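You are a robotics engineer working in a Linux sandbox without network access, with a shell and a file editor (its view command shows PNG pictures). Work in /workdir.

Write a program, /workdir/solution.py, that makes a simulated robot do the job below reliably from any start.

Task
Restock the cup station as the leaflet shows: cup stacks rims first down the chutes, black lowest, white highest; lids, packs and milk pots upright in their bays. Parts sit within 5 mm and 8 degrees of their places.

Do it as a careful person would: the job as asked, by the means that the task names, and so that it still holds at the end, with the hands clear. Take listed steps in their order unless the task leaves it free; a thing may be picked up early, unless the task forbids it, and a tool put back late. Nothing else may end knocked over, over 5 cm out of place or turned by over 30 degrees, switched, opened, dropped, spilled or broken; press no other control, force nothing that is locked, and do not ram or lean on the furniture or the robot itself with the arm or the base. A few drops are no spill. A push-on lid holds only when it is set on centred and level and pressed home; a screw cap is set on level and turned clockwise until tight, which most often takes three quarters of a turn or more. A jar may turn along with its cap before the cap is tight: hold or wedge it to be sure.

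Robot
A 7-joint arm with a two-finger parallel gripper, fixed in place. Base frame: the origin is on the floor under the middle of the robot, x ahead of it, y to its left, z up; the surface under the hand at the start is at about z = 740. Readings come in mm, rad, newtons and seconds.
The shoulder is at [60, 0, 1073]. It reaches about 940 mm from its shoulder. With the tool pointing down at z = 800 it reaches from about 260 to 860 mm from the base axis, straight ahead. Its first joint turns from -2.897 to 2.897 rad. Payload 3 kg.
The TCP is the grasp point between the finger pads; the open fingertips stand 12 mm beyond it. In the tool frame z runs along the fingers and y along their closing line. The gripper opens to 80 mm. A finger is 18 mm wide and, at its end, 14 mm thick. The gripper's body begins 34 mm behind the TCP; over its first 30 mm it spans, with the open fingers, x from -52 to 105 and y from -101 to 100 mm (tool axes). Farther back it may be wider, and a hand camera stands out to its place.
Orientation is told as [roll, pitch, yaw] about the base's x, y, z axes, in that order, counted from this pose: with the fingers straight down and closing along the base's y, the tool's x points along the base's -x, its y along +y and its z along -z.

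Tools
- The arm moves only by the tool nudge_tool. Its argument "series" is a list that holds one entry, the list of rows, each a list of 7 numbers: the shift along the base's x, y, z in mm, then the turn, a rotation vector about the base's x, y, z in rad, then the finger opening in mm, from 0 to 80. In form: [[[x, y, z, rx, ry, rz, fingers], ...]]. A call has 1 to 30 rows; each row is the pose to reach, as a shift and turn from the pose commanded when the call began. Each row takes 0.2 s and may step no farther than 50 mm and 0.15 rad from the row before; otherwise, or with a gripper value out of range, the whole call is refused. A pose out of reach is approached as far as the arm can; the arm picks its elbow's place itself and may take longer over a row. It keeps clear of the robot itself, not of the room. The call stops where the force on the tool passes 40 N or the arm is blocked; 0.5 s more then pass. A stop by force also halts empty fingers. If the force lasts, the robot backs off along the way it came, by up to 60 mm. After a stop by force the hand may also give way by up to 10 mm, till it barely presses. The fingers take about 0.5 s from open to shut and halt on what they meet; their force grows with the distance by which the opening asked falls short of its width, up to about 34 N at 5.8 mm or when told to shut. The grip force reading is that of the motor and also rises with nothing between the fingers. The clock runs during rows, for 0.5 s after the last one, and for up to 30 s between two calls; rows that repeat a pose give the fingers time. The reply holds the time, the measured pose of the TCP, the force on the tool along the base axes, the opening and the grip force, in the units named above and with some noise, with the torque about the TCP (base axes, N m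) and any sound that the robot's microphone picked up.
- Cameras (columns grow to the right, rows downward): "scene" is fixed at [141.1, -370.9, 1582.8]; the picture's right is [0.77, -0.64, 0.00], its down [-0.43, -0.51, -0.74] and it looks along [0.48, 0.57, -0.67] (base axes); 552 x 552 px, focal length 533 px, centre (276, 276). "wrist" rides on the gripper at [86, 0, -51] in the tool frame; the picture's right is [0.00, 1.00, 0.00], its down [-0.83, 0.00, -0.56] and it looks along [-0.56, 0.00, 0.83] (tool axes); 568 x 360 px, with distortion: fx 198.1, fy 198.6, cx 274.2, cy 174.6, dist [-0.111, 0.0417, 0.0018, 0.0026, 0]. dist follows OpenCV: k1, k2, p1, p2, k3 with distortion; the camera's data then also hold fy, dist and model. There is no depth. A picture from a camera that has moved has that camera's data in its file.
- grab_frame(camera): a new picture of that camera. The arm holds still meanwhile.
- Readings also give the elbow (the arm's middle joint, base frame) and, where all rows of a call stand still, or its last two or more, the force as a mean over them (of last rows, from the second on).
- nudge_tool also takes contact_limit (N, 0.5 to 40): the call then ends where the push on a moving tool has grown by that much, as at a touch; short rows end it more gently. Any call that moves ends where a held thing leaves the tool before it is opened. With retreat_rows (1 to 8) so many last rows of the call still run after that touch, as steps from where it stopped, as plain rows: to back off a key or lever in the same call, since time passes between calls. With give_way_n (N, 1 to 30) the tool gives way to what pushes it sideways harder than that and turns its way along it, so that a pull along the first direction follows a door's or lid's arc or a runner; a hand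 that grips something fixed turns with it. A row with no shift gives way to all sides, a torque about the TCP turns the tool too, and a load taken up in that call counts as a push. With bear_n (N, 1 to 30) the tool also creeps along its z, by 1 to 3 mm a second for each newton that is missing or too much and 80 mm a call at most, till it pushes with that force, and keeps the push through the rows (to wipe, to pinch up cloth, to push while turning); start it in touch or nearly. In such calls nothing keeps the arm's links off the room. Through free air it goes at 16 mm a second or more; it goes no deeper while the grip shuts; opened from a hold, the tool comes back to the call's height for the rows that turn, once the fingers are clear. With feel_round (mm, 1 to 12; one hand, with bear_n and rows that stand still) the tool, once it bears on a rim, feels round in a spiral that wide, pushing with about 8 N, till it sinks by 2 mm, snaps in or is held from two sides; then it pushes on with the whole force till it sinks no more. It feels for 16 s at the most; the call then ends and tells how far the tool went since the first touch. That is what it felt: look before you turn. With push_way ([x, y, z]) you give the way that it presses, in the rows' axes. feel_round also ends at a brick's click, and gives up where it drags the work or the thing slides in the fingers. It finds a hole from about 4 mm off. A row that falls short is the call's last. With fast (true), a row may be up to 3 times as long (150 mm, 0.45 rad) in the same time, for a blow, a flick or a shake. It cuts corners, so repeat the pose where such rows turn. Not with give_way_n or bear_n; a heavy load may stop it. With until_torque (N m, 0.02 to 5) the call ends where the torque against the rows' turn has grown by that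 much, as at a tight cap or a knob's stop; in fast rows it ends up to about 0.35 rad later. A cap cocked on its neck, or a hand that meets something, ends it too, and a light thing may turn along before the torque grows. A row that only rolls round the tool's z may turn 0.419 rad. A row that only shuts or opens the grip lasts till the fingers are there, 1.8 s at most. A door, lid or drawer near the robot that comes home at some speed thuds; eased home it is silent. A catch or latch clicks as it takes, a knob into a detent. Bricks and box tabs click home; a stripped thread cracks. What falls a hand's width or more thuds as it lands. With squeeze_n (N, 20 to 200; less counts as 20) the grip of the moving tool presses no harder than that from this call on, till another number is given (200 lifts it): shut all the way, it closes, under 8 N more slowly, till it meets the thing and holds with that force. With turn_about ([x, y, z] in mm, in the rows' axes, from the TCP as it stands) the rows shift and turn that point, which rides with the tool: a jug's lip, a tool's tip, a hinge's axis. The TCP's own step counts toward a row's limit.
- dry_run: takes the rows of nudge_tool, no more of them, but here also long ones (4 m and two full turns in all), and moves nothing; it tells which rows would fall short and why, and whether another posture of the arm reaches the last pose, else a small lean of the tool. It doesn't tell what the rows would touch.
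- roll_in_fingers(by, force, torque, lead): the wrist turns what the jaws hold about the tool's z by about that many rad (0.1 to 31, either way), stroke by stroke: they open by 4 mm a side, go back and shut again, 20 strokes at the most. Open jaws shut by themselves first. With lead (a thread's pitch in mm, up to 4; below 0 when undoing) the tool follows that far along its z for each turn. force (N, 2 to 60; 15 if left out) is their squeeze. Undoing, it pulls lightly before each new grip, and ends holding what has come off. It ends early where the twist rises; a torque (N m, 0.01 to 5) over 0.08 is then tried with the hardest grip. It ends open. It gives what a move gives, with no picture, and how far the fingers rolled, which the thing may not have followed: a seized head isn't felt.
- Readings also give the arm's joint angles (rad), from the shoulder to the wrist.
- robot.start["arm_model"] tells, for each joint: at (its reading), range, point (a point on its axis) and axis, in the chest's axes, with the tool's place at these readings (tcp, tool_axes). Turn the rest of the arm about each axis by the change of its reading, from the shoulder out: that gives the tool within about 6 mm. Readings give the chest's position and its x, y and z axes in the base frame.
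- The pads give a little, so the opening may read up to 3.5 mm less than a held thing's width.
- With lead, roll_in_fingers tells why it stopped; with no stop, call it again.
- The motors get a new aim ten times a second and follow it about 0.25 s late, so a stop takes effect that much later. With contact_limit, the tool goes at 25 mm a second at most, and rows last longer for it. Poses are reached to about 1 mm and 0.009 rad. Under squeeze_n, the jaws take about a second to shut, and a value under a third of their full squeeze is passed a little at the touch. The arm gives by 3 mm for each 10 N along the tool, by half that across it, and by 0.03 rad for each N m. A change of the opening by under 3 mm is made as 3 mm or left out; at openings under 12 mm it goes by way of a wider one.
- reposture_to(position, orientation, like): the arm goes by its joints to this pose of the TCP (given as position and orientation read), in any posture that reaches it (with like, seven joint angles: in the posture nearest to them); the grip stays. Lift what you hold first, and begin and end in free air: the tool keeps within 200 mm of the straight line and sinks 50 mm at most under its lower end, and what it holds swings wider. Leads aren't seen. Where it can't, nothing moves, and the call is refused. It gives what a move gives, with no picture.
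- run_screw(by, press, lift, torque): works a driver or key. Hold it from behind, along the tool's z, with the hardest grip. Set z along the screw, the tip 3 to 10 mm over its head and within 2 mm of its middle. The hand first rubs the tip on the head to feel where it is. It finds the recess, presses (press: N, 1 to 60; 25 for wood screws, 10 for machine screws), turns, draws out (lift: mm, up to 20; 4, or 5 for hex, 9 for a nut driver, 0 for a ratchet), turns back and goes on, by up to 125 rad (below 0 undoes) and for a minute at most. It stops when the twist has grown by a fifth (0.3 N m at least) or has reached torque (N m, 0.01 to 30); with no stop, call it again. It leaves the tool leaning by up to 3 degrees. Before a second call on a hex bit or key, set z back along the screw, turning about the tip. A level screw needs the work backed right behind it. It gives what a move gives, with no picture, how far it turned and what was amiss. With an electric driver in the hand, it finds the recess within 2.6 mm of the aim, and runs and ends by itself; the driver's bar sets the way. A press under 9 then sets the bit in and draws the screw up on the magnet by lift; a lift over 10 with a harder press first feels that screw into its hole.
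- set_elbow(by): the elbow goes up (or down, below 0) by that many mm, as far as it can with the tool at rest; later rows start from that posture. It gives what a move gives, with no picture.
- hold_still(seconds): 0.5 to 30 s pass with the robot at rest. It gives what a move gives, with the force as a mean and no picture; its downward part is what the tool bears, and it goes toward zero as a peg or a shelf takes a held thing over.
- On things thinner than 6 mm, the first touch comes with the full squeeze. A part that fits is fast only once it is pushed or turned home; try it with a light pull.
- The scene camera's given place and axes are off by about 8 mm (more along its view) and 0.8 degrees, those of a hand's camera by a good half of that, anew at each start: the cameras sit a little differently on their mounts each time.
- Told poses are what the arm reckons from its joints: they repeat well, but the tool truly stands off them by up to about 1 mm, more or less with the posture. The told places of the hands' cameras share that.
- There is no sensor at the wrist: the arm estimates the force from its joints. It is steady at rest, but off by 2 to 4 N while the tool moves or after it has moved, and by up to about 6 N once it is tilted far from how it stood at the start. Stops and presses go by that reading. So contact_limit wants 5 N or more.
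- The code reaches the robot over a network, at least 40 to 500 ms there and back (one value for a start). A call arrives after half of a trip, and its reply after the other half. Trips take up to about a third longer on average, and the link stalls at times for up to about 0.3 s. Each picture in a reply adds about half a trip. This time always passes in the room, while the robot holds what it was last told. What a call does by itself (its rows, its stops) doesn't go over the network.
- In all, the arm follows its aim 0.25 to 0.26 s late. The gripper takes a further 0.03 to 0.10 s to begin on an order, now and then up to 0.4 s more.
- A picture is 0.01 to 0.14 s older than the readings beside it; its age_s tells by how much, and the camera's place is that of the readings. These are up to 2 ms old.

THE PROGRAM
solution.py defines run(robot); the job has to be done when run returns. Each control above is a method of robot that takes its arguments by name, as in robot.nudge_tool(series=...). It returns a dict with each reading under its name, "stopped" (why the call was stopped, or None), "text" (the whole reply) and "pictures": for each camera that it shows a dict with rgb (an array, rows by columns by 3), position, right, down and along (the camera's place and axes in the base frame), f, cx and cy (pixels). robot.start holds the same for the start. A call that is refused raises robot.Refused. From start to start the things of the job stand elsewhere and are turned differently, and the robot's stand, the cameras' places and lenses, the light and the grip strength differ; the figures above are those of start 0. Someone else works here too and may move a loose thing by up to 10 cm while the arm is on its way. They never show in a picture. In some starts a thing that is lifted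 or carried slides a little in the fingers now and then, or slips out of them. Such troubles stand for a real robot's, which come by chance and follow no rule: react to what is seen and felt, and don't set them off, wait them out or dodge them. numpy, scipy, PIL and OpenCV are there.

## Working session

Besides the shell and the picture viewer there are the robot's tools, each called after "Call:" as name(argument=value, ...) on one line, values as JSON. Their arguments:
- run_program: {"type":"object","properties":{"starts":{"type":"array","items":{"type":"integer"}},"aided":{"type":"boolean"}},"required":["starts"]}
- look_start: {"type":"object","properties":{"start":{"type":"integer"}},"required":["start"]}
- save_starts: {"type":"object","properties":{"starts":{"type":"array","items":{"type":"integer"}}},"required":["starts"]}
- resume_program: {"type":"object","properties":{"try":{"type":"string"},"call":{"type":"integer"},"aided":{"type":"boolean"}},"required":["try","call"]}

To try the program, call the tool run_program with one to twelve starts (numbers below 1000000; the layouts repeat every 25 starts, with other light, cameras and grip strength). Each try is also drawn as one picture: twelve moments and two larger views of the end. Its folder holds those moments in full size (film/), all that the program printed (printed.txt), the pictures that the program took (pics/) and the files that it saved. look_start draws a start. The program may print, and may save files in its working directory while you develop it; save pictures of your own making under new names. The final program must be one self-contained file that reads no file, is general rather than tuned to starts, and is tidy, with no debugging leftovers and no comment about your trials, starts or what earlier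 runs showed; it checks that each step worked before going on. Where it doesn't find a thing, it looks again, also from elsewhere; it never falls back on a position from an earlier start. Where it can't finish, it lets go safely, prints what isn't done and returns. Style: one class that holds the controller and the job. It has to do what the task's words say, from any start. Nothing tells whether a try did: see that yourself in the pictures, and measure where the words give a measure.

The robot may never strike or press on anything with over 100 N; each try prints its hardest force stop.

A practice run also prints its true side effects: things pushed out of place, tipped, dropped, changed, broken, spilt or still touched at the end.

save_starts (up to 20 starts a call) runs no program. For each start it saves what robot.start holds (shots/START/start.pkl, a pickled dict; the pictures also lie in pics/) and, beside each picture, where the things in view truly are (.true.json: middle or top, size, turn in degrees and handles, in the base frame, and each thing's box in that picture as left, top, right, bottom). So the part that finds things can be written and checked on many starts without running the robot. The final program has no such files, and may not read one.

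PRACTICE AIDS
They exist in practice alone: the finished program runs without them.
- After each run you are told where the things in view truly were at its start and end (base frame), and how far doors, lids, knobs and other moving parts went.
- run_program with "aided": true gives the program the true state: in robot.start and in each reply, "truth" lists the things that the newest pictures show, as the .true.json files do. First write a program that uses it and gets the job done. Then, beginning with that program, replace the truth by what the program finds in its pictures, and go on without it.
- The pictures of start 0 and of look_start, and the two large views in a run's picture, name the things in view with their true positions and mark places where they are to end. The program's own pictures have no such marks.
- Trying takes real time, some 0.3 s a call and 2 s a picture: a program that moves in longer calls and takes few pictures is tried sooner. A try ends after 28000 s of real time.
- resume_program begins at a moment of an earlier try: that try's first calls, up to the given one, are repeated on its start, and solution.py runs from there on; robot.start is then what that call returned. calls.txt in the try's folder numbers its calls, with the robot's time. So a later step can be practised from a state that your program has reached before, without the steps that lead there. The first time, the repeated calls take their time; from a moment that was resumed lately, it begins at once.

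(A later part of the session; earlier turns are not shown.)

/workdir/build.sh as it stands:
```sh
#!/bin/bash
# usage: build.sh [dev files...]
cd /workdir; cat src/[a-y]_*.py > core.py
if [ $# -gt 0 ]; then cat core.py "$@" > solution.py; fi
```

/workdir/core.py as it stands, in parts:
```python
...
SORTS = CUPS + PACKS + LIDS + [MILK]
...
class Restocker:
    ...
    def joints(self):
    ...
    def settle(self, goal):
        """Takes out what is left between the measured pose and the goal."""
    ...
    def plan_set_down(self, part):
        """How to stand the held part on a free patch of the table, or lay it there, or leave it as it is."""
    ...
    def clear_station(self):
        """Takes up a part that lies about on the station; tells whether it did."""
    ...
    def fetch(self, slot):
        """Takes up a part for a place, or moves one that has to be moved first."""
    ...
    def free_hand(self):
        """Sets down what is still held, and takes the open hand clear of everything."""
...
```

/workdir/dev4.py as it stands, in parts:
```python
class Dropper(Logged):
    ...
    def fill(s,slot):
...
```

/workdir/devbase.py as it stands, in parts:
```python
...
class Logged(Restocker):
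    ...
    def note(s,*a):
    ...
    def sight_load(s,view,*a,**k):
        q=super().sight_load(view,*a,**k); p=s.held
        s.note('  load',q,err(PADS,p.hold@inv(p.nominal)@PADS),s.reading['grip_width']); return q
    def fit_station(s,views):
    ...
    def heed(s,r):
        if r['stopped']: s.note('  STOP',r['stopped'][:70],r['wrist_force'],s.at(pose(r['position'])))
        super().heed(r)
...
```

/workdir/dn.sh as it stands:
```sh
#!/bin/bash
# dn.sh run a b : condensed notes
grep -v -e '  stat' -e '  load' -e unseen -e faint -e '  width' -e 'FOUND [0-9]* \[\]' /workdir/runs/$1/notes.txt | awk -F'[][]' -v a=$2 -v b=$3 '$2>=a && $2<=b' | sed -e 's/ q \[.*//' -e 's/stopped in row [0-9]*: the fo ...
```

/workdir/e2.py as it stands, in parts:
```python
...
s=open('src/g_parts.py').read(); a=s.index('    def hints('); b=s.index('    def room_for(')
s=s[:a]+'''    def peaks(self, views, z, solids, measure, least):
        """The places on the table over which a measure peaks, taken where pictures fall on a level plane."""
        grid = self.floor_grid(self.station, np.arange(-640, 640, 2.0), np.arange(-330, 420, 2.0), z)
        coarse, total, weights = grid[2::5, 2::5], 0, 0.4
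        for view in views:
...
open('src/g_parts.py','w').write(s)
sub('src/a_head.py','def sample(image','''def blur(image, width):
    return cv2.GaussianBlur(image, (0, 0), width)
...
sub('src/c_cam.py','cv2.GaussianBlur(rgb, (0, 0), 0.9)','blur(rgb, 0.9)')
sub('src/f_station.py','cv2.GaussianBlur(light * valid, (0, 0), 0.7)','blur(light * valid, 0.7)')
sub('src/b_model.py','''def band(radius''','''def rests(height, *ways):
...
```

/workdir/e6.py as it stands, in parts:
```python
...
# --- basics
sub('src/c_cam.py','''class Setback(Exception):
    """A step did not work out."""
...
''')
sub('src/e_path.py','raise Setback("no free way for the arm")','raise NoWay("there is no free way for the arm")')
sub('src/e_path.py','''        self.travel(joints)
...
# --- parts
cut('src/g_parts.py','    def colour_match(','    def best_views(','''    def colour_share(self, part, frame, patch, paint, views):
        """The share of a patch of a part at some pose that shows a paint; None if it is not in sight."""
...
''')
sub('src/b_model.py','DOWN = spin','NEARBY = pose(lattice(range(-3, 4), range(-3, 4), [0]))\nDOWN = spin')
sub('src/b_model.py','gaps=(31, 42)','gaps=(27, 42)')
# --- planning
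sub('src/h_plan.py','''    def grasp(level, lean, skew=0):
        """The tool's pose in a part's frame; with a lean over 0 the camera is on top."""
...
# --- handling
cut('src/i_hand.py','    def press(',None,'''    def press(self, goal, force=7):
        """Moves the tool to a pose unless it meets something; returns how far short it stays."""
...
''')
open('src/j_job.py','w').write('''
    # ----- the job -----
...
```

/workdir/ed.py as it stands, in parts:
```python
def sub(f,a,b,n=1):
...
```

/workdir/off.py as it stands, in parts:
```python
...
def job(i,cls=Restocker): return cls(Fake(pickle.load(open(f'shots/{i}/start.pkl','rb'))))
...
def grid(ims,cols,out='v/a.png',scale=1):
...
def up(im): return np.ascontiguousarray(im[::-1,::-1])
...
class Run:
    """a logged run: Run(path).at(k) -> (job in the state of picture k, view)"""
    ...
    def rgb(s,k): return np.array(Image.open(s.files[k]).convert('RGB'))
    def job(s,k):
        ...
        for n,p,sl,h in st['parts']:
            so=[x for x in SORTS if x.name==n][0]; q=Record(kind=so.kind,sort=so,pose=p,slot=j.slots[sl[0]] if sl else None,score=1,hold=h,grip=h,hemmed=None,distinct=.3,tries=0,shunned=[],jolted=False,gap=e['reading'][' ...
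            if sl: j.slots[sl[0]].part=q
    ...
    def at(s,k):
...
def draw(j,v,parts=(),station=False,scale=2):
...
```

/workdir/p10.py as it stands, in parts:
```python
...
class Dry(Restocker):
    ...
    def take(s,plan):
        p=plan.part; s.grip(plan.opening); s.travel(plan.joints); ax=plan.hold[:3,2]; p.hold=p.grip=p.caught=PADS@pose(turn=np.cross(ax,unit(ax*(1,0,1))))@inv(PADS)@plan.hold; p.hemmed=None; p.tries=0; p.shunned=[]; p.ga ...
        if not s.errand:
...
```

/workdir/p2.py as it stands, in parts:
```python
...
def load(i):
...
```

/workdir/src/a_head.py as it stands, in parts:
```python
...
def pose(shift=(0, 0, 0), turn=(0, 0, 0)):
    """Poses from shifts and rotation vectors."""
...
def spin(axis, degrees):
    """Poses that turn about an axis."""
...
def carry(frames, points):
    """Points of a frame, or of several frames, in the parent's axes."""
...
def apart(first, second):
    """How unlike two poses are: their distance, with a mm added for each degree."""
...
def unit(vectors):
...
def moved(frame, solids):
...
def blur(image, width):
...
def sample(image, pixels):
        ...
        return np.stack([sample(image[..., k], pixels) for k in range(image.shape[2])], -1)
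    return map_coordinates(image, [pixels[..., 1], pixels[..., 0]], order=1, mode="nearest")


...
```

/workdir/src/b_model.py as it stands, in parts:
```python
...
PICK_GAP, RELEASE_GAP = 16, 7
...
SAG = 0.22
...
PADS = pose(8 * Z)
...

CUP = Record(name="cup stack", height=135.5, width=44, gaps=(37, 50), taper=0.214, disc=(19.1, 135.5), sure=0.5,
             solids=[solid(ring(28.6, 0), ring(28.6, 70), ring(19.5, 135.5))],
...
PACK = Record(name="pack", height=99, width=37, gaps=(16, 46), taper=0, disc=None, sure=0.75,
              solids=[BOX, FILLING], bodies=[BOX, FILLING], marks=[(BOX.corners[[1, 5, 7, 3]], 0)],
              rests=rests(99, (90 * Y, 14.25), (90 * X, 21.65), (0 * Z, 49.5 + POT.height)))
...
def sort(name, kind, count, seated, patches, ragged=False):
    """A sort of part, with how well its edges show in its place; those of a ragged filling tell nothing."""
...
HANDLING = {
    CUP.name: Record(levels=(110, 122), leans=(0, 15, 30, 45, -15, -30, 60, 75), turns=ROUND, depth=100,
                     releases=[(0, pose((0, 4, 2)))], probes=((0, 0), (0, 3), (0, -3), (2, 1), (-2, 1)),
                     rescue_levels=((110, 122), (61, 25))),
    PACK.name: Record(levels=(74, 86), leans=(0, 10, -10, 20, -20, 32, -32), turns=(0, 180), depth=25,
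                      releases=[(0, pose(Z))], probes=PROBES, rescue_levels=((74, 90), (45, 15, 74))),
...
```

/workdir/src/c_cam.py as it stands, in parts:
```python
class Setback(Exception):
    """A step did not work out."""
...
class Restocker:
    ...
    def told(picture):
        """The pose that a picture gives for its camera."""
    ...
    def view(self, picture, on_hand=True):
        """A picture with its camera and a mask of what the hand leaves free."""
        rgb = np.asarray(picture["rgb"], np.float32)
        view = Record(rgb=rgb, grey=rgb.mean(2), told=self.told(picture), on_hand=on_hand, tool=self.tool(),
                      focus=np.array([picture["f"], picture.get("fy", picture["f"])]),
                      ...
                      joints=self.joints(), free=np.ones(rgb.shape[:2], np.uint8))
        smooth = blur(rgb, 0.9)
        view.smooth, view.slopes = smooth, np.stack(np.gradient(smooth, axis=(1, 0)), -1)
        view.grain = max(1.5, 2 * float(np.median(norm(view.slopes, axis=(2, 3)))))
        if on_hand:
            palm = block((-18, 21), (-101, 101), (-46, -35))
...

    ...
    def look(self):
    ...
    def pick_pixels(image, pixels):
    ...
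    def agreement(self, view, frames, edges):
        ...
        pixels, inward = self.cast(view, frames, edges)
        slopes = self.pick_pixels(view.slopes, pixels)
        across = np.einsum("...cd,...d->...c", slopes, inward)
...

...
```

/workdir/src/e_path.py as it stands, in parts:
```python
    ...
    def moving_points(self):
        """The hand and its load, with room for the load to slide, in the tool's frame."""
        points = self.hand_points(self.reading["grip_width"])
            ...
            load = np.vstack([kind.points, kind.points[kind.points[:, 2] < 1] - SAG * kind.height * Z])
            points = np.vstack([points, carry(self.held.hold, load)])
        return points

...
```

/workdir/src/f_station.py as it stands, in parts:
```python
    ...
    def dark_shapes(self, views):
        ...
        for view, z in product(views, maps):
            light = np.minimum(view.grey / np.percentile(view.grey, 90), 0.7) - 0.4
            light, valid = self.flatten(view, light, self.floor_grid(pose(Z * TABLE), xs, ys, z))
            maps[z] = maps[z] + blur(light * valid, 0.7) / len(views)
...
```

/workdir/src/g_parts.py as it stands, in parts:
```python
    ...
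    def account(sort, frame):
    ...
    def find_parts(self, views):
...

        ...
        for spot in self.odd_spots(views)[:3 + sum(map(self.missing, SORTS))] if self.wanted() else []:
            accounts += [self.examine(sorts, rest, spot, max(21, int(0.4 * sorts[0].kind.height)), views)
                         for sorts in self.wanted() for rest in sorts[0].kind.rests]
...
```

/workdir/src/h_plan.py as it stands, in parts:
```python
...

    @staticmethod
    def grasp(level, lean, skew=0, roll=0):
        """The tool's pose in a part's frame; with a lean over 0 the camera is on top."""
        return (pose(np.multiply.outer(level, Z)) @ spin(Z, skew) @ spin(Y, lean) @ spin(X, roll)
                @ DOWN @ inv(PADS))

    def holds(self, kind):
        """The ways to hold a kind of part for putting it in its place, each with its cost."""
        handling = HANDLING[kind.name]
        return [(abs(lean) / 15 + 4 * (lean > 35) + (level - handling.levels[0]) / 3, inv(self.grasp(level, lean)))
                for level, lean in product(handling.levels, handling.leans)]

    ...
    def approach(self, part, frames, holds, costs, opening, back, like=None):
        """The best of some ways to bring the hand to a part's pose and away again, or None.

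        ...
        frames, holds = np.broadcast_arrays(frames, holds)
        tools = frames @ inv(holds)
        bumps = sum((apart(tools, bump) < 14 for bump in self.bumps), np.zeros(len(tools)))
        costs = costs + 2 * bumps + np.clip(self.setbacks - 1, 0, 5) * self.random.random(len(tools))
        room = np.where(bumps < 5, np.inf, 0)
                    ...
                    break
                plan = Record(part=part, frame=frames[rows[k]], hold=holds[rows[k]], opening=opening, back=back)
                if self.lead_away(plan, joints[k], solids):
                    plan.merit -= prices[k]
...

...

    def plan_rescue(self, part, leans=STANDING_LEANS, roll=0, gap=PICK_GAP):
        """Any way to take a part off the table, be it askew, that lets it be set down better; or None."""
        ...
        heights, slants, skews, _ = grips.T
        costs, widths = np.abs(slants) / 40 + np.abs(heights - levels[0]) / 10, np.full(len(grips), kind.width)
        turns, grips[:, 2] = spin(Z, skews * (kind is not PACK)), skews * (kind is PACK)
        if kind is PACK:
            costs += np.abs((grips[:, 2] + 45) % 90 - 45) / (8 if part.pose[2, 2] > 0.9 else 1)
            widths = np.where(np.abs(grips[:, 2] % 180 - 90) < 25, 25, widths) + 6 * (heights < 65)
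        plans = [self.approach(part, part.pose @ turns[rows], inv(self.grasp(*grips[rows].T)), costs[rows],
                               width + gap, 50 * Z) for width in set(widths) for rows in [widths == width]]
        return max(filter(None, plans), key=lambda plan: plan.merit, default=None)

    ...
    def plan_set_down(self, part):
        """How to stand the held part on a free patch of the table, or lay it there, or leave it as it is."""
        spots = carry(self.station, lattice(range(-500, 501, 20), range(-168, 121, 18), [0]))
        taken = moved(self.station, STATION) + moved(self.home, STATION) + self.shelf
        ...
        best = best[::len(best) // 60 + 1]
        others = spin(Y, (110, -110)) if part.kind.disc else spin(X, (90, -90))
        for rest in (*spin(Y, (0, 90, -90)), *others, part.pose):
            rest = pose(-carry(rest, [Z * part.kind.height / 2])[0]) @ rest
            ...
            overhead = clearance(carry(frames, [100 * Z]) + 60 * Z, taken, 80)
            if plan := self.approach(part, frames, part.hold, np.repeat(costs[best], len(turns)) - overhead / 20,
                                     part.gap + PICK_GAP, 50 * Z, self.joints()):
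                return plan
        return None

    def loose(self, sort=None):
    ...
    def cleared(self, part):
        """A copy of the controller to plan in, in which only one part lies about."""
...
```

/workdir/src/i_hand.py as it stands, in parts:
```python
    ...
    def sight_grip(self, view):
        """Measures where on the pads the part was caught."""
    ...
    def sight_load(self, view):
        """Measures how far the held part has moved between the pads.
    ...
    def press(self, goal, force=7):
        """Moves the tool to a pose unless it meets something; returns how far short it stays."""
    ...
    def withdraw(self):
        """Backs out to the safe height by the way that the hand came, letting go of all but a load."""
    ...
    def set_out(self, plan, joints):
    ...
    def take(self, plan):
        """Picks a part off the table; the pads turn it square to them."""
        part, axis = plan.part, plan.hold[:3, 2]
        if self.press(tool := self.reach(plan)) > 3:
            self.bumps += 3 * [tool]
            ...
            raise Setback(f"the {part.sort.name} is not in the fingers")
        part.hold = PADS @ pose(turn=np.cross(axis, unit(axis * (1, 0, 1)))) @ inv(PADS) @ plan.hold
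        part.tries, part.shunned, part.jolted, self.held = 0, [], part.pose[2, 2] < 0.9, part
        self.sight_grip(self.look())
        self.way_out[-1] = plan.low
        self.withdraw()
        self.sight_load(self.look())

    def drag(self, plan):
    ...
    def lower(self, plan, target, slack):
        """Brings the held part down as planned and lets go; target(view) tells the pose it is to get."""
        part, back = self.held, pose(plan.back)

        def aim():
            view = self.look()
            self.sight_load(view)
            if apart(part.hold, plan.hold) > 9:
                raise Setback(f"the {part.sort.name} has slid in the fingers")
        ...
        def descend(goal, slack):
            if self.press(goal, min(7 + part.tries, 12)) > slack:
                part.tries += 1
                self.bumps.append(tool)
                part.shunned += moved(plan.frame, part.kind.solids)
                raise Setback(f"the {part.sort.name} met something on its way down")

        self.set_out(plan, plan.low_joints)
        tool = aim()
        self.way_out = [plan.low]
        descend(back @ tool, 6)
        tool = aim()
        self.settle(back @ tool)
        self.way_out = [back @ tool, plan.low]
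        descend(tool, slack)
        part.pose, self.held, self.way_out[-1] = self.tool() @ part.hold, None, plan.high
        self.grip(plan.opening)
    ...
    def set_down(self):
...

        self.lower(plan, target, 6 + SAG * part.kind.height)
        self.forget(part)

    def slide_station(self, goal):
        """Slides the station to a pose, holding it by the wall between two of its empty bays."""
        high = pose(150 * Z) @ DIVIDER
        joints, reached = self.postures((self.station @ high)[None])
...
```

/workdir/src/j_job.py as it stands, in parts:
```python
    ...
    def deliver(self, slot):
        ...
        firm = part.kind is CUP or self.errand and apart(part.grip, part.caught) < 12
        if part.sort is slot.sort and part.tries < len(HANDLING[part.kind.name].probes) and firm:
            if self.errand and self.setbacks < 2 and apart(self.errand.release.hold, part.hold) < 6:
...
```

```bash
cd /workdir; cat > y3.py <<'E'
import glob,re,numpy as np,collections
D=collections.defaultdict(list)
for f in sorted(glob.glob('runs/02[0-3]_*/notes.txt')):
    cur=None
    for l in open(f):
        m=re.match(r'\[(\d+)\] (TAKE|RESCUE) (\w+) (\w+)',l)
        if m: cur=(m.group(2),m.group(4),m.group(3) if m.group(4)=='pack' else ''); first=True
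        m=re.match(r'\[(\d+)\]   load (\S+)',l)
        if m:
            D[cur].append(float(m.group(2)))
            if float(m.group(2))<0.3 and first: print(f[5:17],cur,l.strip()[:80])
            first=False
for k,v in sorted(D.items()): print(k,len(v),np.percentile(v,[0,1,5,20,50]).round(2))
E
python y3.py | tail -50; sed -n 40,52p devbase.py
```

```text
020_start54/ ('RESCUE', 'pack', 'coffee') [115]   load 0.12 [ 0.  -0.1 -0.   0.  -0.   0. ] 20.4
020_start54/ ('RESCUE', 'pack', 'coffee') [165]   load 0.23 [ 0.1 -0.1  0.1 -0.   0.2 -0. ] 35.4
020_start56/ ('TAKE', 'pack', 'stirrer') [168]   load 0.16 [ 0.  -0.  -0.   0.  -0.1  0. ] 42.2
020_start56/ ('RESCUE', 'pack', 'sugar') [410]   load 0.27 [-3.7  0.1 -1.8 20.5  0.  -4.7] 36.6
020_start59/ ('RESCUE', 'pack', 'sugar') [66]   load 0.27 [-1. -1. -0.  0.  0.  0.] 20.2
020_start61/ ('RESCUE', 'pack', 'coffee') [330]   load 0.05 [-1.3  0.  -2.7 -0.  -0.1 -0. ] 35.3
021_start103 ('RESCUE', 'pack', 'coffee') [108]   load 0.1 [-0.   0.1 -0.   0.   0.   0. ] 20.5
021_start104 ('RESCUE', 'pack', 'coffee') [244]   load 0.13 [-0.   0.   0.   0.  -0.2  0. ] 20.5
021_start105 ('RESCUE', 'pack', 'stirrer') [61]   load 0.17 [-0.   0.1 -0.  -0.  -0.2 -0. ] 20.5
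021_start106 ('RESCUE', 'pack', 'sugar') [105]   load 0.12 [-0.1  0.1 -0.1 -0.  -0.1 -0. ] 20.4
023_start114 ('RESCUE', 'pack', 'stirrer') [130]   load 0.08 [ 0.  -0.1 -0.   0.  -0.1  0. ] 28.2
023_start115 ('RESCUE', 'pack', 'coffee') [145]   load 0.2 [-27.5   0.3  -0.5  -0.  -11.3  -0. ] 40.3
('RESCUE', 'cup', '') 12 [0.4  0.41 0.46 0.53 0.55]
('RESCUE', 'pack', 'coffee') 112 [0.05 0.05 0.14 0.57 0.9 ]
('RESCUE', 'pack', 'stirrer') 35 [0.03 0.03 0.07 0.33 0.65]
('RESCUE', 'pack', 'sugar') 59 [0.12 0.21 0.28 0.41 0.82]
('RESCUE', 'pot', '') 7 [0.67 0.67 0.67 0.67 0.68]
('TAKE', 'cup', '') 475 [0.35 0.4  0.48 0.56 0.65]
('TAKE', 'lid', '') 310 [0.2  0.26 0.3  0.39 0.52]
('TAKE', 'pack', 'coffee') 172 [0.25 0.34 0.45 0.6  0.78]
('TAKE', 'pack', 'stirrer') 163 [0.16 0.34 0.48 0.67 0.75]
('TAKE', 'pack', 'sugar') 155 [0.43 0.46 0.51 0.67 0.79]
('TAKE', 'pot', '') 220 [0.33 0.35 0.47 0.59 0.71]
    def swing(s,q,stride=1.0):
        if stride<1: s.note('  REFUSED',s.joints(),q)
        super().swing(q,stride)
        if np.abs(s.joints()-q).max()>0.35: s.note('  posture off',s.joints(),q)
    def grip(s,o):
        w=super().grip(o)
        if o==0: s.note('  width',w)
        return w
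    def take(s,plan):
        part=plan.part; part.nominal=plan.hold; g=inv(plan.hold)@PADS@inv(DOWN); a=Rotation.from_matrix(g[:3,:3]).as_euler('ZYX',degrees=True)
        s.note('TAKE' if s.errand else 'RESCUE',part.sort.name,s.at(part.pose),'room',plan.room,'level',g[2,3],'skew/lean/roll',a,'q',plan.joints)
        return super().take(plan)
    def put(s,slot,plan):
```

```bash
cd /workdir; cat > y4.py <<'E'
from off import *
C=[('020_start54',115),('020_start54',165),('020_start56',168),('020_start56',410),('020_start59',66),('020_start61',330),('021_start103',108),('021_start104',244),('021_start105',61),('021_start106',105),('023_start114',130),('023_start115',145)]
if __name__=='__main__':
    ims=[]
    for n,k in C:
        r=Run(n); j,v=r.at(k-1); ims.append(up(draw(j,v,[j.held],scale=2))[0:560,300:900])
    grid(ims,4,scale=0.65)
E
python y4.py
```

```text
(no output)
```

View /workdir/v/a.png

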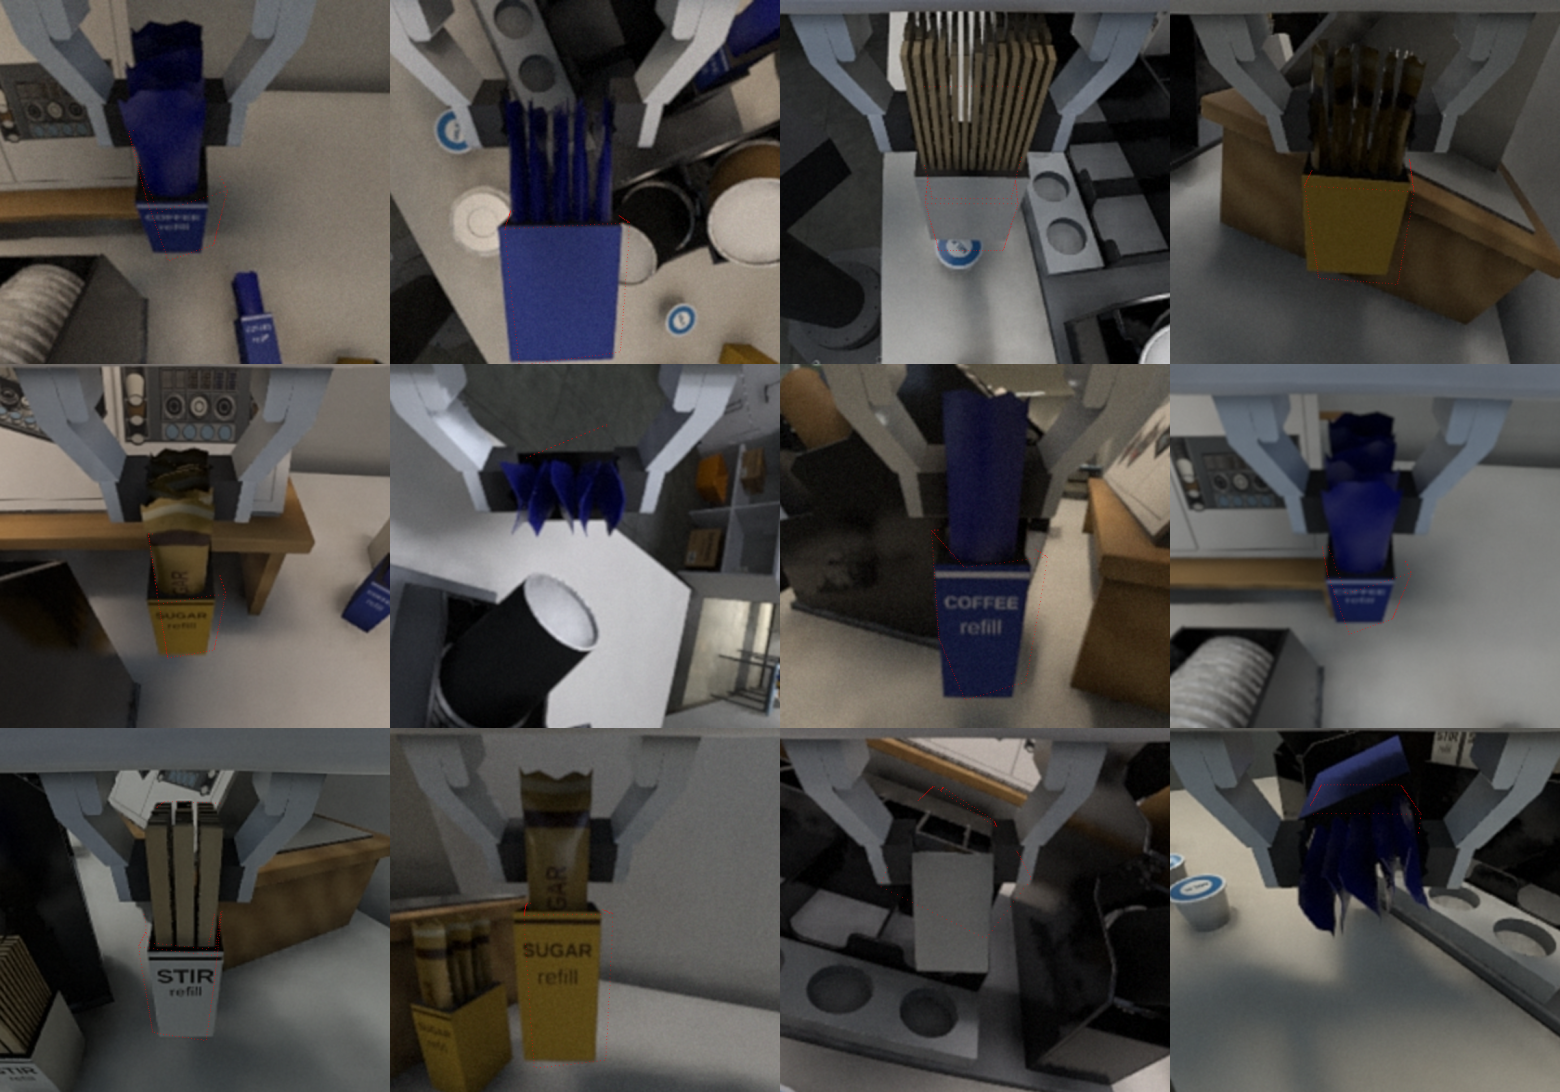

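```bash
cd /workdir; rm -rf src_old3; cp -r src src_old3; cat > y5.py <<'E'
from ed import sub
# memory
sub('src/c_cam.py','''        rgb = np.asarray(picture["rgb"], np.float32)
        view = Record(rgb=rgb, grey=rgb.mean(2), told=self.told(picture), on_hand=on_hand, tool=self.tool(),''','''        rgb = np.asarray(picture["rgb"])
        view = Record(rgb=rgb, told=self.told(picture), on_hand=on_hand, tool=self.tool(),''')
sub('src/c_cam.py','''        smooth = blur(rgb, 0.9)
        view.smooth, view.slopes = smooth, np.stack(np.gradient(smooth, axis=(1, 0)), -1)
        view.grain = max(1.5, 2 * float(np.median(norm(view.slopes, axis=(2, 3)))))
''','''        view.smooth = blur(np.float32(rgb), 0.9)
        slopes = np.stack(np.gradient(view.smooth, axis=(1, 0)), -1)
        view.slopes, view.grain = np.float16(slopes), max(1.5, 2 * float(np.median(norm(slopes, axis=(2, 3)))))
''')
sub('src/c_cam.py','slopes = self.pick_pixels(view.slopes, pixels)','slopes = np.float32(self.pick_pixels(view.slopes, pixels))')
sub('src/a_head.py','order=1, mode="nearest")','float, order=1, mode="nearest")')
sub('src/f_station.py','''            light = np.minimum(view.grey / np.percentile(view.grey, 90), 0.7) - 0.4
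''','''            grey = view.rgb.mean(2, np.float32)
            light = np.minimum(grey / np.percentile(grey, 90), 0.7) - 0.4
''')
# detection span
sub('src/g_parts.py','max(21, int(0.4 * sorts[0].kind.height))','max(21, int(0.55 * sorts[0].kind.height))')
sub('src/b_model.py','width=44, gaps=(37, 50)','width=44, gaps=(37, 60)')
# grips
sub('src/h_plan.py','''        tools = frames @ inv(holds)
        bumps''','''        tools = frames @ inv(holds)
        backs = np.broadcast_to(back, (len(tools), 3))
        bumps''')
sub('src/h_plan.py','''                plan = Record(part=part, frame=frames[rows[k]], hold=holds[rows[k]], opening=opening, back=back)
''','''                row = rows[k]
                plan = Record(part=part, frame=frames[row], hold=holds[row], opening=opening, back=backs[row])
''')
sub('src/h_plan.py','''    def plan_rescue(''','''    @staticmethod
    def spans(kind, holds, backs):
        """How wide the fingers have to be to get round a part, if they come against some vectors of the tool."""
        points, least = carry(holds, kind.points), 0
        for share in np.linspace(0, 1, 6):
            x, y, z = np.moveaxis(points - share * backs[:, None], -1, 0)
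            reach = (np.abs(y) - np.interp(z, (-24, -7), (8, 0))) * (np.abs(x) < 11) * (z < 13)
            least = np.maximum(least, 2 * reach.max(1))
        return least

    def plan_rescue(''')
sub('src/h_plan.py','''        costs, widths = np.abs(slants) / 40 + np.abs(heights - levels[0]) / 10, np.full(len(grips), kind.width)
        turns, grips[:, 2] = spin(Z, skews * (kind is not PACK)), skews * (kind is PACK)
        if kind is PACK:
            costs += np.abs((grips[:, 2] + 45) % 90 - 45) / (8 if part.pose[2, 2] > 0.9 else 1)
            widths = np.where(np.abs(grips[:, 2] % 180 - 90) < 25, 25, widths) + 6 * (heights < 65)
        plans = [self.approach(part, part.pose @ turns[rows], inv(self.grasp(*grips[rows].T)), costs[rows],
                               width + gap, 50 * Z) for width in set(widths) for rows in [widths == width]]
''','''        costs = np.abs(slants) / 40 + np.abs(heights - levels[0]) / 10
        frames, grips[:, 2] = part.pose @ spin(Z, skews * (kind is not PACK)), skews * (kind is PACK)
        costs += np.abs((grips[:, 2] + 45) % 90 - 45) / (8 if part.pose[2, 2] > 0.9 else 2)
        holds = inv(self.grasp(*grips.T))
        axes = (frames @ inv(holds))[:, :3, :3]
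        backs = 50 * unit(axes[:, 2] * (1, 0, 1))
        openings = (self.spans(kind, holds, backs) + gap - 1) // 4 * 4
        openings[(openings > 84) | (np.abs(axes[:, 2, 1]) > 0.8)] = 0
        backs = (axes @ backs[..., None])[..., 0]
        plans = [self.approach(part, frames[rows], holds[rows], costs[rows], min(opening, 80), backs[rows])
                 for opening in set(openings) - {0} for rows in [openings == opening]]
''')
sub('src/h_plan.py','''        """How to stand the held part on a free patch of the table, or lay it there, or leave it as it is."""
''','''        """How to stand the held part on a free patch of the table, or else leave it where it can be stood up."""
''')
sub('src/h_plan.py','''            if plan := self.approach(part, frames, part.hold, np.repeat(costs[best], len(turns)) - overhead / 20,
                                     part.gap + PICK_GAP, 50 * Z, self.joints()):
                return plan
        return None
''','''            prices = np.repeat(costs[best], len(turns)) - overhead / 20
            for _ in range(6):
                plan = self.approach(part, frames, part.hold, prices, part.gap + PICK_GAP, 50 * Z, self.joints())
                if not plan:
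                    break
                left, first = self.account(part.sort, plan.frame), first or plan
                if plan.frame[2, 2] > 0.99 or self.cleared(left).plan_rescue(left):
                    return plan
                prices += 6 * (apart(frames, plan.frame) < 130)
        return first
''')
sub('src/h_plan.py','''        others = spin(Y, (110, -110)) if part.kind.disc else spin(X, (90, -90))
''','''        first, others = None, spin(Y, (110, -110)) if part.kind.disc else spin(X, (90, -90))
''')
# hand
sub('src/i_hand.py','''        part, axis = plan.part, plan.hold[:3, 2]
''','''        part = plan.part
''')
sub('src/i_hand.py','''        part.hold = PADS @ pose(turn=np.cross(axis, unit(axis * (1, 0, 1)))) @ inv(PADS) @ plan.hold
        part.tries, part.shunned, part.jolted, self.held = 0, [], part.pose[2, 2] < 0.9, part
        self.sight_grip(self.look())
        self.way_out[-1] = plan.low
        self.withdraw()
        self.sight_load(self.look())
''','''        sides = X + Y if part.kind.disc else X if part.gap < 32 else Y
        normal = plan.hold[:3, :3] @ unit(plan.hold[1, :3] * sides)
        squared = pose(turn=unit(np.cross(normal, Y)) * np.arccos(min(normal[1], 1)))
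        part.hold, fallen = PADS @ squared @ inv(PADS) @ plan.hold, part.pose[2, 2] < 0.9
        part.tries, part.shunned, part.jolted, part.vague, self.held = 0, [], fallen, False, part
        self.sight_grip(self.look())
        self.way_out[-1] = plan.high if fallen else plan.low
        self.withdraw()
        part.vague = self.sight_load(self.look()) < 0.25 and fallen
''')
sub('src/i_hand.py','''        """Brings the held part down as planned and lets go; target(view) tells the pose it is to get."""
''','''        """Brings the held part down as planned and lets go; target(view) tells the pose it is to get.

        A part of which it is not known how it hangs in the fingers is let go where it touches.
        """
''')
sub('src/i_hand.py','''            self.sight_load(view)
            if apart''','''            if not part.vague:
                self.sight_load(view)
            if apart''')
sub('src/i_hand.py','''            if self.press(goal, min(7 + part.tries, 12)) > slack:
                part.tries += 1
                self.bumps.append(tool)
                part.shunned += moved(plan.frame, part.kind.solids)
                raise Setback(f"the {part.sort.name} met something on its way down")

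        self.set_out(plan, plan.low_joints)
        tool = aim()
        self.way_out = [plan.low]
        descend(back @ tool, 6)
        tool = aim()
        self.settle(back @ tool)
        self.way_out = [back @ tool, plan.low]
        descend(tool, slack)
''','''            arrived = self.press(goal, min(7 + part.tries, 12)) <= slack
            if not arrived and not part.vague:
                part.tries += 1
                self.bumps.append(tool)
                part.shunned += moved(plan.frame, part.kind.solids)
                raise Setback(f"the {part.sort.name} met something on its way down")
            return arrived

        self.set_out(plan, plan.joints if part.vague else plan.low_joints)
        tool = aim()
        self.way_out = [plan.high if part.vague else plan.low]
        if descend(back @ tool, 6):
            tool = aim()
            self.settle(back @ tool)
            self.way_out.insert(0, back @ tool)
            descend(tool, slack)
''')
sub('src/i_hand.py','''        self.lower(plan, target, 6 + SAG * part.kind.height)
''','''        try:
            self.lower(plan, target, 6 + SAG * part.kind.height)
        except Setback:
            part.vague |= bool(self.reading["stopped"])
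            raise
''')
sub('src/j_job.py','''len(HANDLING[part.kind.name].probes) and firm:''','''len(HANDLING[part.kind.name].probes) and firm and not part.vague:''')
sub('src/e_path.py','''        """The hand and its load, with room for the load to slide, in the tool's frame."""''','''        """The hand and its load, with room for the load to slide or even to swing, in the tool's frame."""''')
sub('src/e_path.py','''            points = np.vstack([points, carry(self.held.hold, load)])
''','''            swings = PADS @ spin(Y, range(0, 360, 20) if self.held.vague else [0]) @ inv(PADS)
            points = np.vstack([points, *carry(swings @ self.held.hold, load[::3 if self.held.vague else 1])])
''')
sub('off.py','jolted=False,','jolted=False,vague=False,')
sub('p10.py','p.tries=0;','p.tries=0; p.vague=False;')
E
python y5.py && ./build.sh && grep -n "\.grey" *.py | grep -v solution | head -3; python x6.py 023_start114 023_start123 023_start115 023_start121 021_start104 023_start122
```

```text
r6.py:13:                pts=np.array([ring(x,135.5,48) for x in rad])+(dx,dy,0); g=sample(v.grey,j.project(v,carry(F,pts.reshape(-1,3)))).reshape(len(rad),-1)
s8.py:16:    g=blur(v.grey,1.2); a,b=(sample(g,j.project(v,carry(p.pose@S,x[ok]))) for x in (inner,outer))
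x4.py:17:            row.append((j.pick_pixels(v.grey,px)[ok].mean()/np.percentile(v.grey,90) if ok.any() else -1))
023_start114 90 stirrer pack [ 58. -90.  56.] -0.2 room 4.1 level 15 axis 118 set down -0.2 1s
023_start114 108 stirrer pack [ 54. -91.  50.] -0.1 room 6.5 level 15 axis 130 set down -0.1 1s
023_start114 126 stirrer pack [ 65. -89.  52.] -0.1 room 6.0 level 15 axis 105 set down -0.1 1s
023_start123 116 coffee pack [-10. -13.  70.] -0.5 room 2.1 level 15 axis 134 set down -0.5 3s
023_start123 134 coffee pack [-11. -12.  68.] -0.5 room 2.8 level 15 axis 143 set down -0.5 3s
023_start121 198 milk pot [500.  12.  50.] 1.0 room 12.0 level 23 axis 0 set down 1.0 0s
023_start121 250 sugar pack [  38. -109.   38.] -0.1 room 12.0 level 74 axis 50 set down 1.0 0s
021_start104 94 stirrer pack [-58. -46.  70.] -0.5 room 12.0 level 15 axis 105 set down 0.0 1s
021_start104 135 stirrer pack [-60. -36.  68.] -0.4 room 6.6 level 15 axis 105 set down 0.0 0s
021_start104 169 stirrer pack [-58. -30.  70.] -0.5 room 3.0 level 15 axis 118 set down -0.5 2s
023_start122 129 sugar pack [  7. -15.  11.] 1.0 room 11.2 level 90 axis 0 set down 1.0 1s
```

```bash
cd /workdir; cat > y6.py <<'E'
from off import *
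class J(Restocker):
    def take(s,plan): s.plan=plan
    def plan_rescue(s,part,**k):
        p=super().plan_rescue(part,**k)
        if s.held: print('   rescue',carry(inv(s.station),[part.pose[:3,3]])[0].round(),(inv(s.station)@part.pose)[:3,2].round(1),part.pose[2,0].round(1),p and round(p.room,1))
        return p
def square(part,hold,gap):
    sides = X + Y if part.kind.disc else X if gap < 32 else Y
    normal = hold[:3, :3] @ unit(hold[1, :3] * sides)
    return PADS@pose(turn=unit(np.cross(normal, Y)) * np.arccos(min(normal[1], 1)))@inv(PADS)@hold
for n,k in (('023_start114',108),('023_start123',116),('021_start104',169),('023_start116',130)):
    r=Run(n,J); j=r.job(k); j.home=j.station; j.held=None; j.plan=None
    if not j.clear_station(): j.fetch(j.slots[9])
    pl=j.plan; p=pl.part; c=pl.hold[1,:3]; p.gap=28 if abs(c[0])>abs(c[1]) else 43; print(n,'closing',c,'open',pl.opening,'room',pl.room,'tool z',(inv(j.station)@pl.frame@inv(pl.hold))[:3,2],'back',pl.back)
    p.hold=square(p,pl.hold,p.gap); j.held=p; j.reading=dict(j.reading,**{'joint angles':pl.joints}); t=time.time(); sd=j.plan_set_down(p); print(sd and sd.frame[2,2],time.time()-t)
E
python y6.py
```

```text
023_start114 closing [ 0.87  0.5  -0.  ] open 52.0 room 6.534912109375 tool z [ 0.25  0.55 -0.8 ] back [ 1.59  6.56 49.54]
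   rescue [-331.  -73.   22.] [-0.2  1.   0. ] 0.0 12.0
2.220446049250313e-16 0.543302059173584
023_start123 closing [-0.87 -0.41  0.28] open 56.0 room 2.114013671875 tool z [-0.34  0.56 -0.75] back [-13.44 -27.42  39.59]
   rescue [ 505. -109.   22.] [-0.1  1.   0. ] 0.0 12.0
2.220446049250313e-16 0.42395758628845215
021_start104 closing [ 0.5  -0.87  0.  ] open 48.0 room 2.98455810546875 tool z [-0.    0.4  -0.92] back [-19.15   4.2   45.99]
   rescue [-340.  -73.   14.] [0. 1. 0.] -1.0 None
   rescue [457. 145.  14.] [ 0.9 -0.5  0. ] -1.0 8.7
2.2204460492503128e-16 0.5893781185150146
023_start116 closing [-0. -1.  0.] open 56.0 room 8.05694580078125 tool z [-0.25  0.07 -0.97] back [-0. -0. 50.]
   rescue [388.  34.  14.] [-1.   0.3  0. ] -1.0 None
   rescue [362.  93.  14.] [-0.4 -0.9  0. ] -1.0 7.3
2.2204460492503136e-16 1.0474026203155518
```

```bash
cd /workdir; cat dev3.py; echo ----; head -30 dev2.py; grep -c grab_frame runs/023_start123/calls.txt; ls runs | tail -30 | tr '\n' ' '
```

```text
class Layer(Logged):
    force=None
    def plan_set_down(s,part):
        if s.force is None: return super().plan_set_down(part)
        spots = carry(s.station, lattice(range(-480, 481, 20), range(-150, 121, 18), [0]))
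        taken = moved(s.station, STATION) + s.shelf + s.part_solids(part) + moved(s.station, [block((-230, 230), (-400, 0), (0, 100))])
        free = clearance(spots[:, None] + np.outer((5, 20, 80), Z), taken, 110) - part.kind.width / 2
        costs = np.abs(norm(spots - s.shoulder, axis=1) - 600) / 60 - free / 8
        best = [k for k in np.argsort(costs) if free[k] > 15][:90:3]
        turns=np.concatenate([spin(Z,range(0,360,20))@s.force@spin(Z,a) for a in (0,180)])
        for h in (0,12,25,40,55):
            frames=(pose(spots[best]+h*Z)[:,None]@turns).reshape(-1,4,4)
            if plan:=s.approach(part,frames,part.hold,np.repeat(costs[best],len(turns)),part.gap+PICK_GAP,50*Z,s.joints()): s.note('  lay h',h); return plan
    def lay(s,parts,level,leans,rest,skew=0):
        plans=[s.approach(p,p.pose@spin(Z,HANDLING[p.kind.name].turns),inv(s.grasp(level,l,skew)),np.zeros(len(HANDLING[p.kind.name].turns)),(25 if skew else p.kind.width)+PICK_GAP,50*Z) for p in parts for l in leans]
        plan=max(filter(None,plans),key=lambda p:p.merit,default=None)
        if not plan: s.note('LAY no pick'); return []
        sort=plan.part.sort; others=[p for p in s.loose(sort) if p is not plan.part]
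        try:
            s.take(plan); s.force=plan.part.kind.rests[rest]; s.set_down()
        except Setback as e: s.report(e)
        s.force=None; s.tidy(); s.note('LAID',sort.name,rest)
        return [p for p in s.loose(sort) if not any(p is o for o in others)]
    def tidy(s):
        for _ in range(6):
            try:
                s.withdraw()
                if s.lost: s.search(Record(sort=None))
                elif s.held: s.set_down()
                else: return
            except Setback as e: s.report(e)
    def pull(s,parts):
        plan=next(filter(None,map(s.plan_drag,parts)),None)
        if not plan: return s.note('PULL no plan')
        try: s.drag(plan)
        except Setback as e: s.report(e)
        s.tidy()
    def survey(s):
        super().survey()
        s.pull(s.loose(LIDS[0])); s.pull(s.loose(MILK))
        s.pull(s.lay(s.loose(PACKS[0]),74,(32,-32,45,-45),1))
        s.lay(s.loose(PACKS[2]),74,(32,-32,45,-45),1)
        s.lay(s.loose(PACKS[1]),74,(32,-32,45,-45),2,90)
        s.lay([p for p in s.loose(PACKS[0]) if p.pose[2,2]>.9],74,(32,-32,45,-45),2,90)
        s.lay(s.loose(LIDS[0]),35,(45,),1)
        s.lay(s.loose(CUPS[1]),110,(30,45,60),1)
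        s.note('JOB')
Job=Layer
----
def run(robot):
    j=Logged(robot); p=robot.start['pictures']
    try:
        j.station=j.guess_station([j.view(p['wrist']),j.view(p['scene'],False)])[0][1]
        j.shelf=moved(j.station,[solid([(x,y,z) for x in(-330,330) for y,z in((120,0),(120,130),(300,390),(500,390),(500,0))])])
        vs=[]
        for d,side,tilt in ((310,0,0),(330,0,-20),(290,-70,20),(340,-125,5),(230,0,20),(290,70,20),(340,125,5)):
            vs+=j.look_at((0,-86,20),d,side,tilt)
        for x,y in ((-400,150),(-400,-60),(-300,-230),(0,-230),(0,100),(300,-230),(400,-60),(400,150)):
            pt=carry(j.station,[(x,y,50)])[0]; b=(pt-j.shoulder)@j.station[:3,:3]
            vs+=j.look_at((x,y,50),350,np.degrees(np.arctan2(b[1],b[0]))-90,10)
        j.station=j.seek_station(vs[0],40,7.5)[1]
        j.note('cal',j.calibrate(vs[:7]+vs[9:13]),j.find_shelf([vs[k] for k in (1,7,11,13,14)]))
        j.find_parts(vs); j.note('parts',len(j.parts))
        for n,slot in enumerate(j.slots):
            j.tag=str(n); t=j.plan_transfer(slot,[p for p in j.parts if p.sort is slot.sort and not p.slot])
            if not t: j.note('NO PLAN',n); continue
            try:
                j.take(t.part,t.pick); rel=t.release
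                if norm(err(t.part.hold,t.pick.hold)[:3])>6:
                    rel=j.plan_release(t.part,slot,t.part.hold) or rel; print(n,'slid',end='; ')
                j.note('PUT',n,'room',rel.room,'q',rel.joints)
                j.put(slot,rel)
            except Setback as e:
                j.note('SETBACK',e); pt=carry(inv(j.station),[j.tool()[:3,3]])[0]; print(n,e,pt.round(),end='; ')
                if j.held: raise
                j.tag='drop'; j.look(); j.grip(80); j.glide(pose(100*Z)@j.tool()); j.forget(t.part)
                for side in (0,70,-70): j.look_at((*pt[:2],30),330,side,10)
    except Exception as e: j.note('ERR',traceback.format_exc()); print('ERR',repr(e))
    j.save(); print(round(time.time()-j.t0),j.reading['clock'])
316
019_start58 020_start52 020_start54 020_start56 020_start59 020_start61 021_start100 021_start101 021_start102 021_start103 021_start104 021_start105 021_start106 021_start107 021_start108 021_start109 021_start110 021_start111 023_start112 023_start113 023_start114 023_start115 023_start116 023_start117 023_start118 023_start119 023_start120 023_start121 023_start122 023_start123 
```

```bash
cd /workdir; cat > dev5.py <<'E'
import glob
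from PIL import Image
CASES=eval(open('/workdir/cases.txt').read())
class Proxy:
    def __init__(s,robot,start): s.r=robot; s.start=start
    def __getattr__(s,n): return getattr(s.r,n)
class Resumer(Logged):
    """goes on from a logged state and fills the next few places"""
    CAP=1500
    def __init__(s,robot):
        now=robot.start; logs=[(pickle.load(open(f'/workdir/runs/{n}/log.pkl','rb')),n,k,count) for n,k,count in CASES]
        d,n,k,s.count=min(logs,key=lambda c:norm(np.array(c[0]['log'][c[2]]['picture']['position'])-now['pictures']['wrist']['position'])); del logs
        log=d['log']; super().__init__(Proxy(robot,dict(d['start'],pictures=dict(wrist=log[0]['picture'])))); st=log[k]['state']; print(n,k)
        s.mount,s.station,s.home,s.shelf=st['mount'],st['station'],st['home'],st['shelf']
        files=sorted(glob.glob(f'/workdir/runs/{n}/pics/*_wrist.png'),key=lambda f:int(f.split('/')[-1].split('_')[0]))[-len(log):]
        for i in range(7):
            if 'scan' not in log[i]['tag']:
                s.reading=log[i]['reading']; s.empty_views.append(s.view(dict(log[i]['picture'],rgb=np.array(Image.open(files[i]).convert('RGB')))))
        s.reading=log[k]['reading']; s.opening=s.reading['grip_width']; by={x.name:x for x in SORTS}
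        for name,p,sl,h in st['parts']:
            q=s.account(by[name],p); s.parts.append(q)
            if sl: q.slot=s.slots[sl[0]]; q.slot.part=q
        s.lost=[s.account(by[name],p) for name,p in st['lost']]
    def restock(s):
        for slot in [q for q in s.slots if not q.part][:s.count]:
            s.fill(slot)
            if not slot.part: print('UNFILLED'); break
        s.free_hand()
    def report(s,t): s.note('SETBACK',t)
Job=Resumer
E
cat > cases.txt <<'E'
[('023_start123',100,1),('023_start114',75,1),('023_start113',60,1),('023_start116',111,2),('023_start117',150,1),('021_start104',78,1)]
E
for r in 023_start114 023_start113 021_start104; do grep -e DROP -e slipped runs/$r/notes.txt; done; ./dn.sh 023_start113 50 67
```

```text
[26] DROP 1 brown cup stack [-249. -152.  172.]
[32] SETBACK the brown cup stack slipped out of the fingers
[74] DROP 6 stirrer pack [-30. -30. 144.]
[47] DROP 4 brown cup stack [ -61. -141.  108.]
[78] SETBACK the stirrer pack slipped out of the fingers
[50] FOUND 19 [('brown cup', [-86, -151, 37], 0.67, -0.1)]
[50] RESCUE brown cup [ -86. -151. 37.] room 12.0 level 25.0 slr [ 0. 75. 0.]
[52] ! the brown cup is not in the fingers
[55] FOUND 19 [('brown cup', [-86, -151, 32], 0.65, -0.1)]
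[55] RESCUE brown cup [ -86. -151. 32.] room 10.83 level 25.0 slr [ 0. 90. 0.]
[57] ! the brown cup is not in the fingers
[60] FOUND 19 [('brown cup', [-88, -144, 37], 0.61, -0.1)]
[60] RESCUE brown cup [ -88. -144. 37.] room 12.0 level 25.0 slr [ 0. -75. 0.]
[62] ! the brown cup is not in the fingers
[65] FOUND 19 [('brown cup', [-81, -144, 37], 0.68, -0.1)]
[65] RESCUE brown cup [ -81. -144. 37.] room 12.0 level 25.0 slr [ 0. 90. 0.]
[67] ! the brown cup is not in the fingers
```

```bash
cd /workdir; cat > cases.txt <<'E'
[('023_start123',100,1),('023_start114',74,1),('023_start113',47,1),('023_start116',111,2),('023_start117',150,1),('021_start104',78,1)]
E
cat > callof.py <<'E'
import sys
for n,k,_ in eval(open('cases.txt').read()):
    c=[l.split()[0] for l in open(f'runs/{n}/calls.txt') if 'grab_frame' in l]; print(n,c[k])
E
python callof.py; ./build.sh devbase.py dev5.py; python -c "import solution"
```

```text
023_start123 441
023_start114 317
023_start113 192
023_start116 445
023_start117 634
021_start104 344
```

Call:
resume_program(try="023_start123", call=441)

```text
start 123: the program ran to its end; ended at 1047 s after 194 calls; force stops 0; side effects: none; picture: runs/024_start123/film.png
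truly, at the start (base frame, mm): cup station middle [502.0, 211.0, 837.0], turned -86.0 degrees; black espresso cup stack middle [479.0, 487.0, 808.0], turned -94.0 degrees; brown espresso cup stack middle [578.0, 646.0, 808.0], turned -127.0 degrees; white espresso cup stack middle [320.0, 560.0, 808.0], turned -12.0 degrees; black espresso cup stack middle [577.0, 500.0, 808.0], turned 28.0 degrees; brown espresso cup stack middle [377.0, 481.0, 808.0], turned -86.0 degrees; white espresso cup stack middle [415.0, 605.0, 808.0], turned -119.0 degrees; black espresso lid stack middle [384.0, -156.0, 763.0], turned -75.0 degrees; white espresso lid stack middle [397.0, -55.0, 763.0], turned -88.0 degrees; black espresso lid stack middle [285.0, -100.0, 763.0], turned -87.0 degrees; stirrer pack middle [302.0, -179.0, 789.0], turned -32.0 degrees; stirrer pack middle [658.0, -146.0, 789.0], turned 180.0 degrees; sugar pack middle [589.0, -55.0, 789.0], turned 140.0 degrees; sugar pack middle [486.0, -86.0, 789.0], turned -36.0 degrees; coffee pack middle [396.0, -263.0, 789.0], turned 136.0 degrees; coffee pack middle [498.0, -155.0, 789.0], turned 67.0 degrees
truly, at the end (base frame, mm): cup station middle [502.0, 211.0, 837.0], turned -86.0 degrees; black espresso cup stack middle [456.0, 34.0, 821.0], turned 163.0 degrees; brown espresso cup stack middle [503.0, 39.0, 868.0], turned -61.0 degrees; white espresso cup stack middle [551.0, 40.0, 915.0], turned -78.0 degrees; black espresso cup stack middle [434.0, 384.0, 820.0], turned -61.0 degrees; brown espresso cup stack middle [481.0, 387.0, 868.0], turned 162.0 degrees; white espresso cup stack middle [528.0, 389.0, 916.0], turned -85.0 degrees; black espresso lid stack middle [384.0, -156.0, 763.0], turned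 -75.0 degrees; white espresso lid stack middle [397.0, -55.0, 763.0], turned -88.0 degrees; black espresso lid stack middle [285.0, -100.0, 763.0], turned -87.0 degrees; stirrer pack middle [537.0, 265.0, 841.0], turned 94.0 degrees; stirrer pack middle [535.0, 300.0, 841.0], turned -86.0 degrees; sugar pack middle [589.0, -55.0, 789.0], turned 140.0 degrees; sugar pack middle [486.0, -86.0, 789.0], turned -36.0 degrees; coffee pack middle [546.0, 127.0, 841.0], turned -86.0 degrees; coffee pack middle [544.0, 163.0, 841.0], turned -86.0 degrees
023_start123 100
filled 10 234 1046.5
```

Call:
resume_program(try="023_start114", call=317)

```text
start 114: the program ran to its end; ended at 859 s after 108 calls; force stops 0; side effects: none; picture: runs/025_start114/film.png
truly, at the start (base frame, mm): cup station middle [474.0, 250.0, 837.0], turned -90.0 degrees; black espresso cup stack middle [560.0, 538.0, 808.0], turned -87.0 degrees; brown espresso cup stack middle [683.0, 672.0, 808.0], turned -56.0 degrees; white espresso cup stack middle [360.0, 640.0, 808.0], turned -56.0 degrees; black espresso cup stack middle [645.0, 537.0, 808.0], turned 171.0 degrees; brown espresso cup stack middle [423.0, 521.0, 808.0], turned -88.0 degrees; white espresso cup stack middle [479.0, 618.0, 808.0], turned -103.0 degrees; black espresso lid stack middle [323.0, -165.0, 763.0], turned -165.0 degrees; white espresso lid stack middle [383.0, -71.0, 763.0], turned -95.0 degrees; black espresso lid stack middle [291.0, -71.0, 763.0], turned -74.0 degrees; stirrer pack middle [619.0, -4.0, 789.0], turned -180.0 degrees; stirrer pack middle [452.0, 5.0, 789.0], turned 91.0 degrees; sugar pack middle [642.0, -128.0, 789.0], turned -54.0 degrees; sugar pack middle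 [509.0, -75.0, 789.0], turned 10.0 degrees; coffee pack middle [276.0, 44.0, 789.0], turned -90.0 degrees; coffee pack middle [480.0, -157.0, 789.0], turned 157.0 degrees
truly, at the end (base frame, mm): cup station middle [474.0, 250.0, 837.0], turned -90.0 degrees; black espresso cup stack middle [416.0, 424.0, 821.0], turned 176.0 degrees; brown espresso cup stack middle [464.0, 75.0, 868.0], turned 80.0 degrees; black espresso cup stack middle [416.0, 74.0, 820.0], turned 82.0 degrees; brown espresso cup stack middle [464.0, 422.0, 868.0], turned -137.0 degrees; white espresso cup stack middle [511.0, 423.0, 916.0], turned -74.0 degrees; black espresso lid stack middle [323.0, -165.0, 763.0], turned -165.0 degrees; white espresso lid stack middle [383.0, -71.0, 763.0], turned -95.0 degrees; black espresso lid stack middle [291.0, -71.0, 763.0], turned -74.0 degrees; stirrer pack middle [455.0, 592.0, 762.0], turned -79.0 degrees; stirrer pack middle [511.0, 337.0, 841.0], turned 90.0 degrees; sugar pack middle [509.0, -75.0, 789.0], turned 10.0 degrees; coffee pack middle [276.0, 44.0, 789.0], turned -90.0 degrees; coffee pack middle [480.0, -157.0, 789.0], turned 157.0 degrees; milk pot middle [303.0, 558.0, 753.0], turned 1.0 degrees; milk pot middle [307.0, 401.0, 753.0], turned 91.0 degrees
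023_start114 74
filled 7 245 859.1
```

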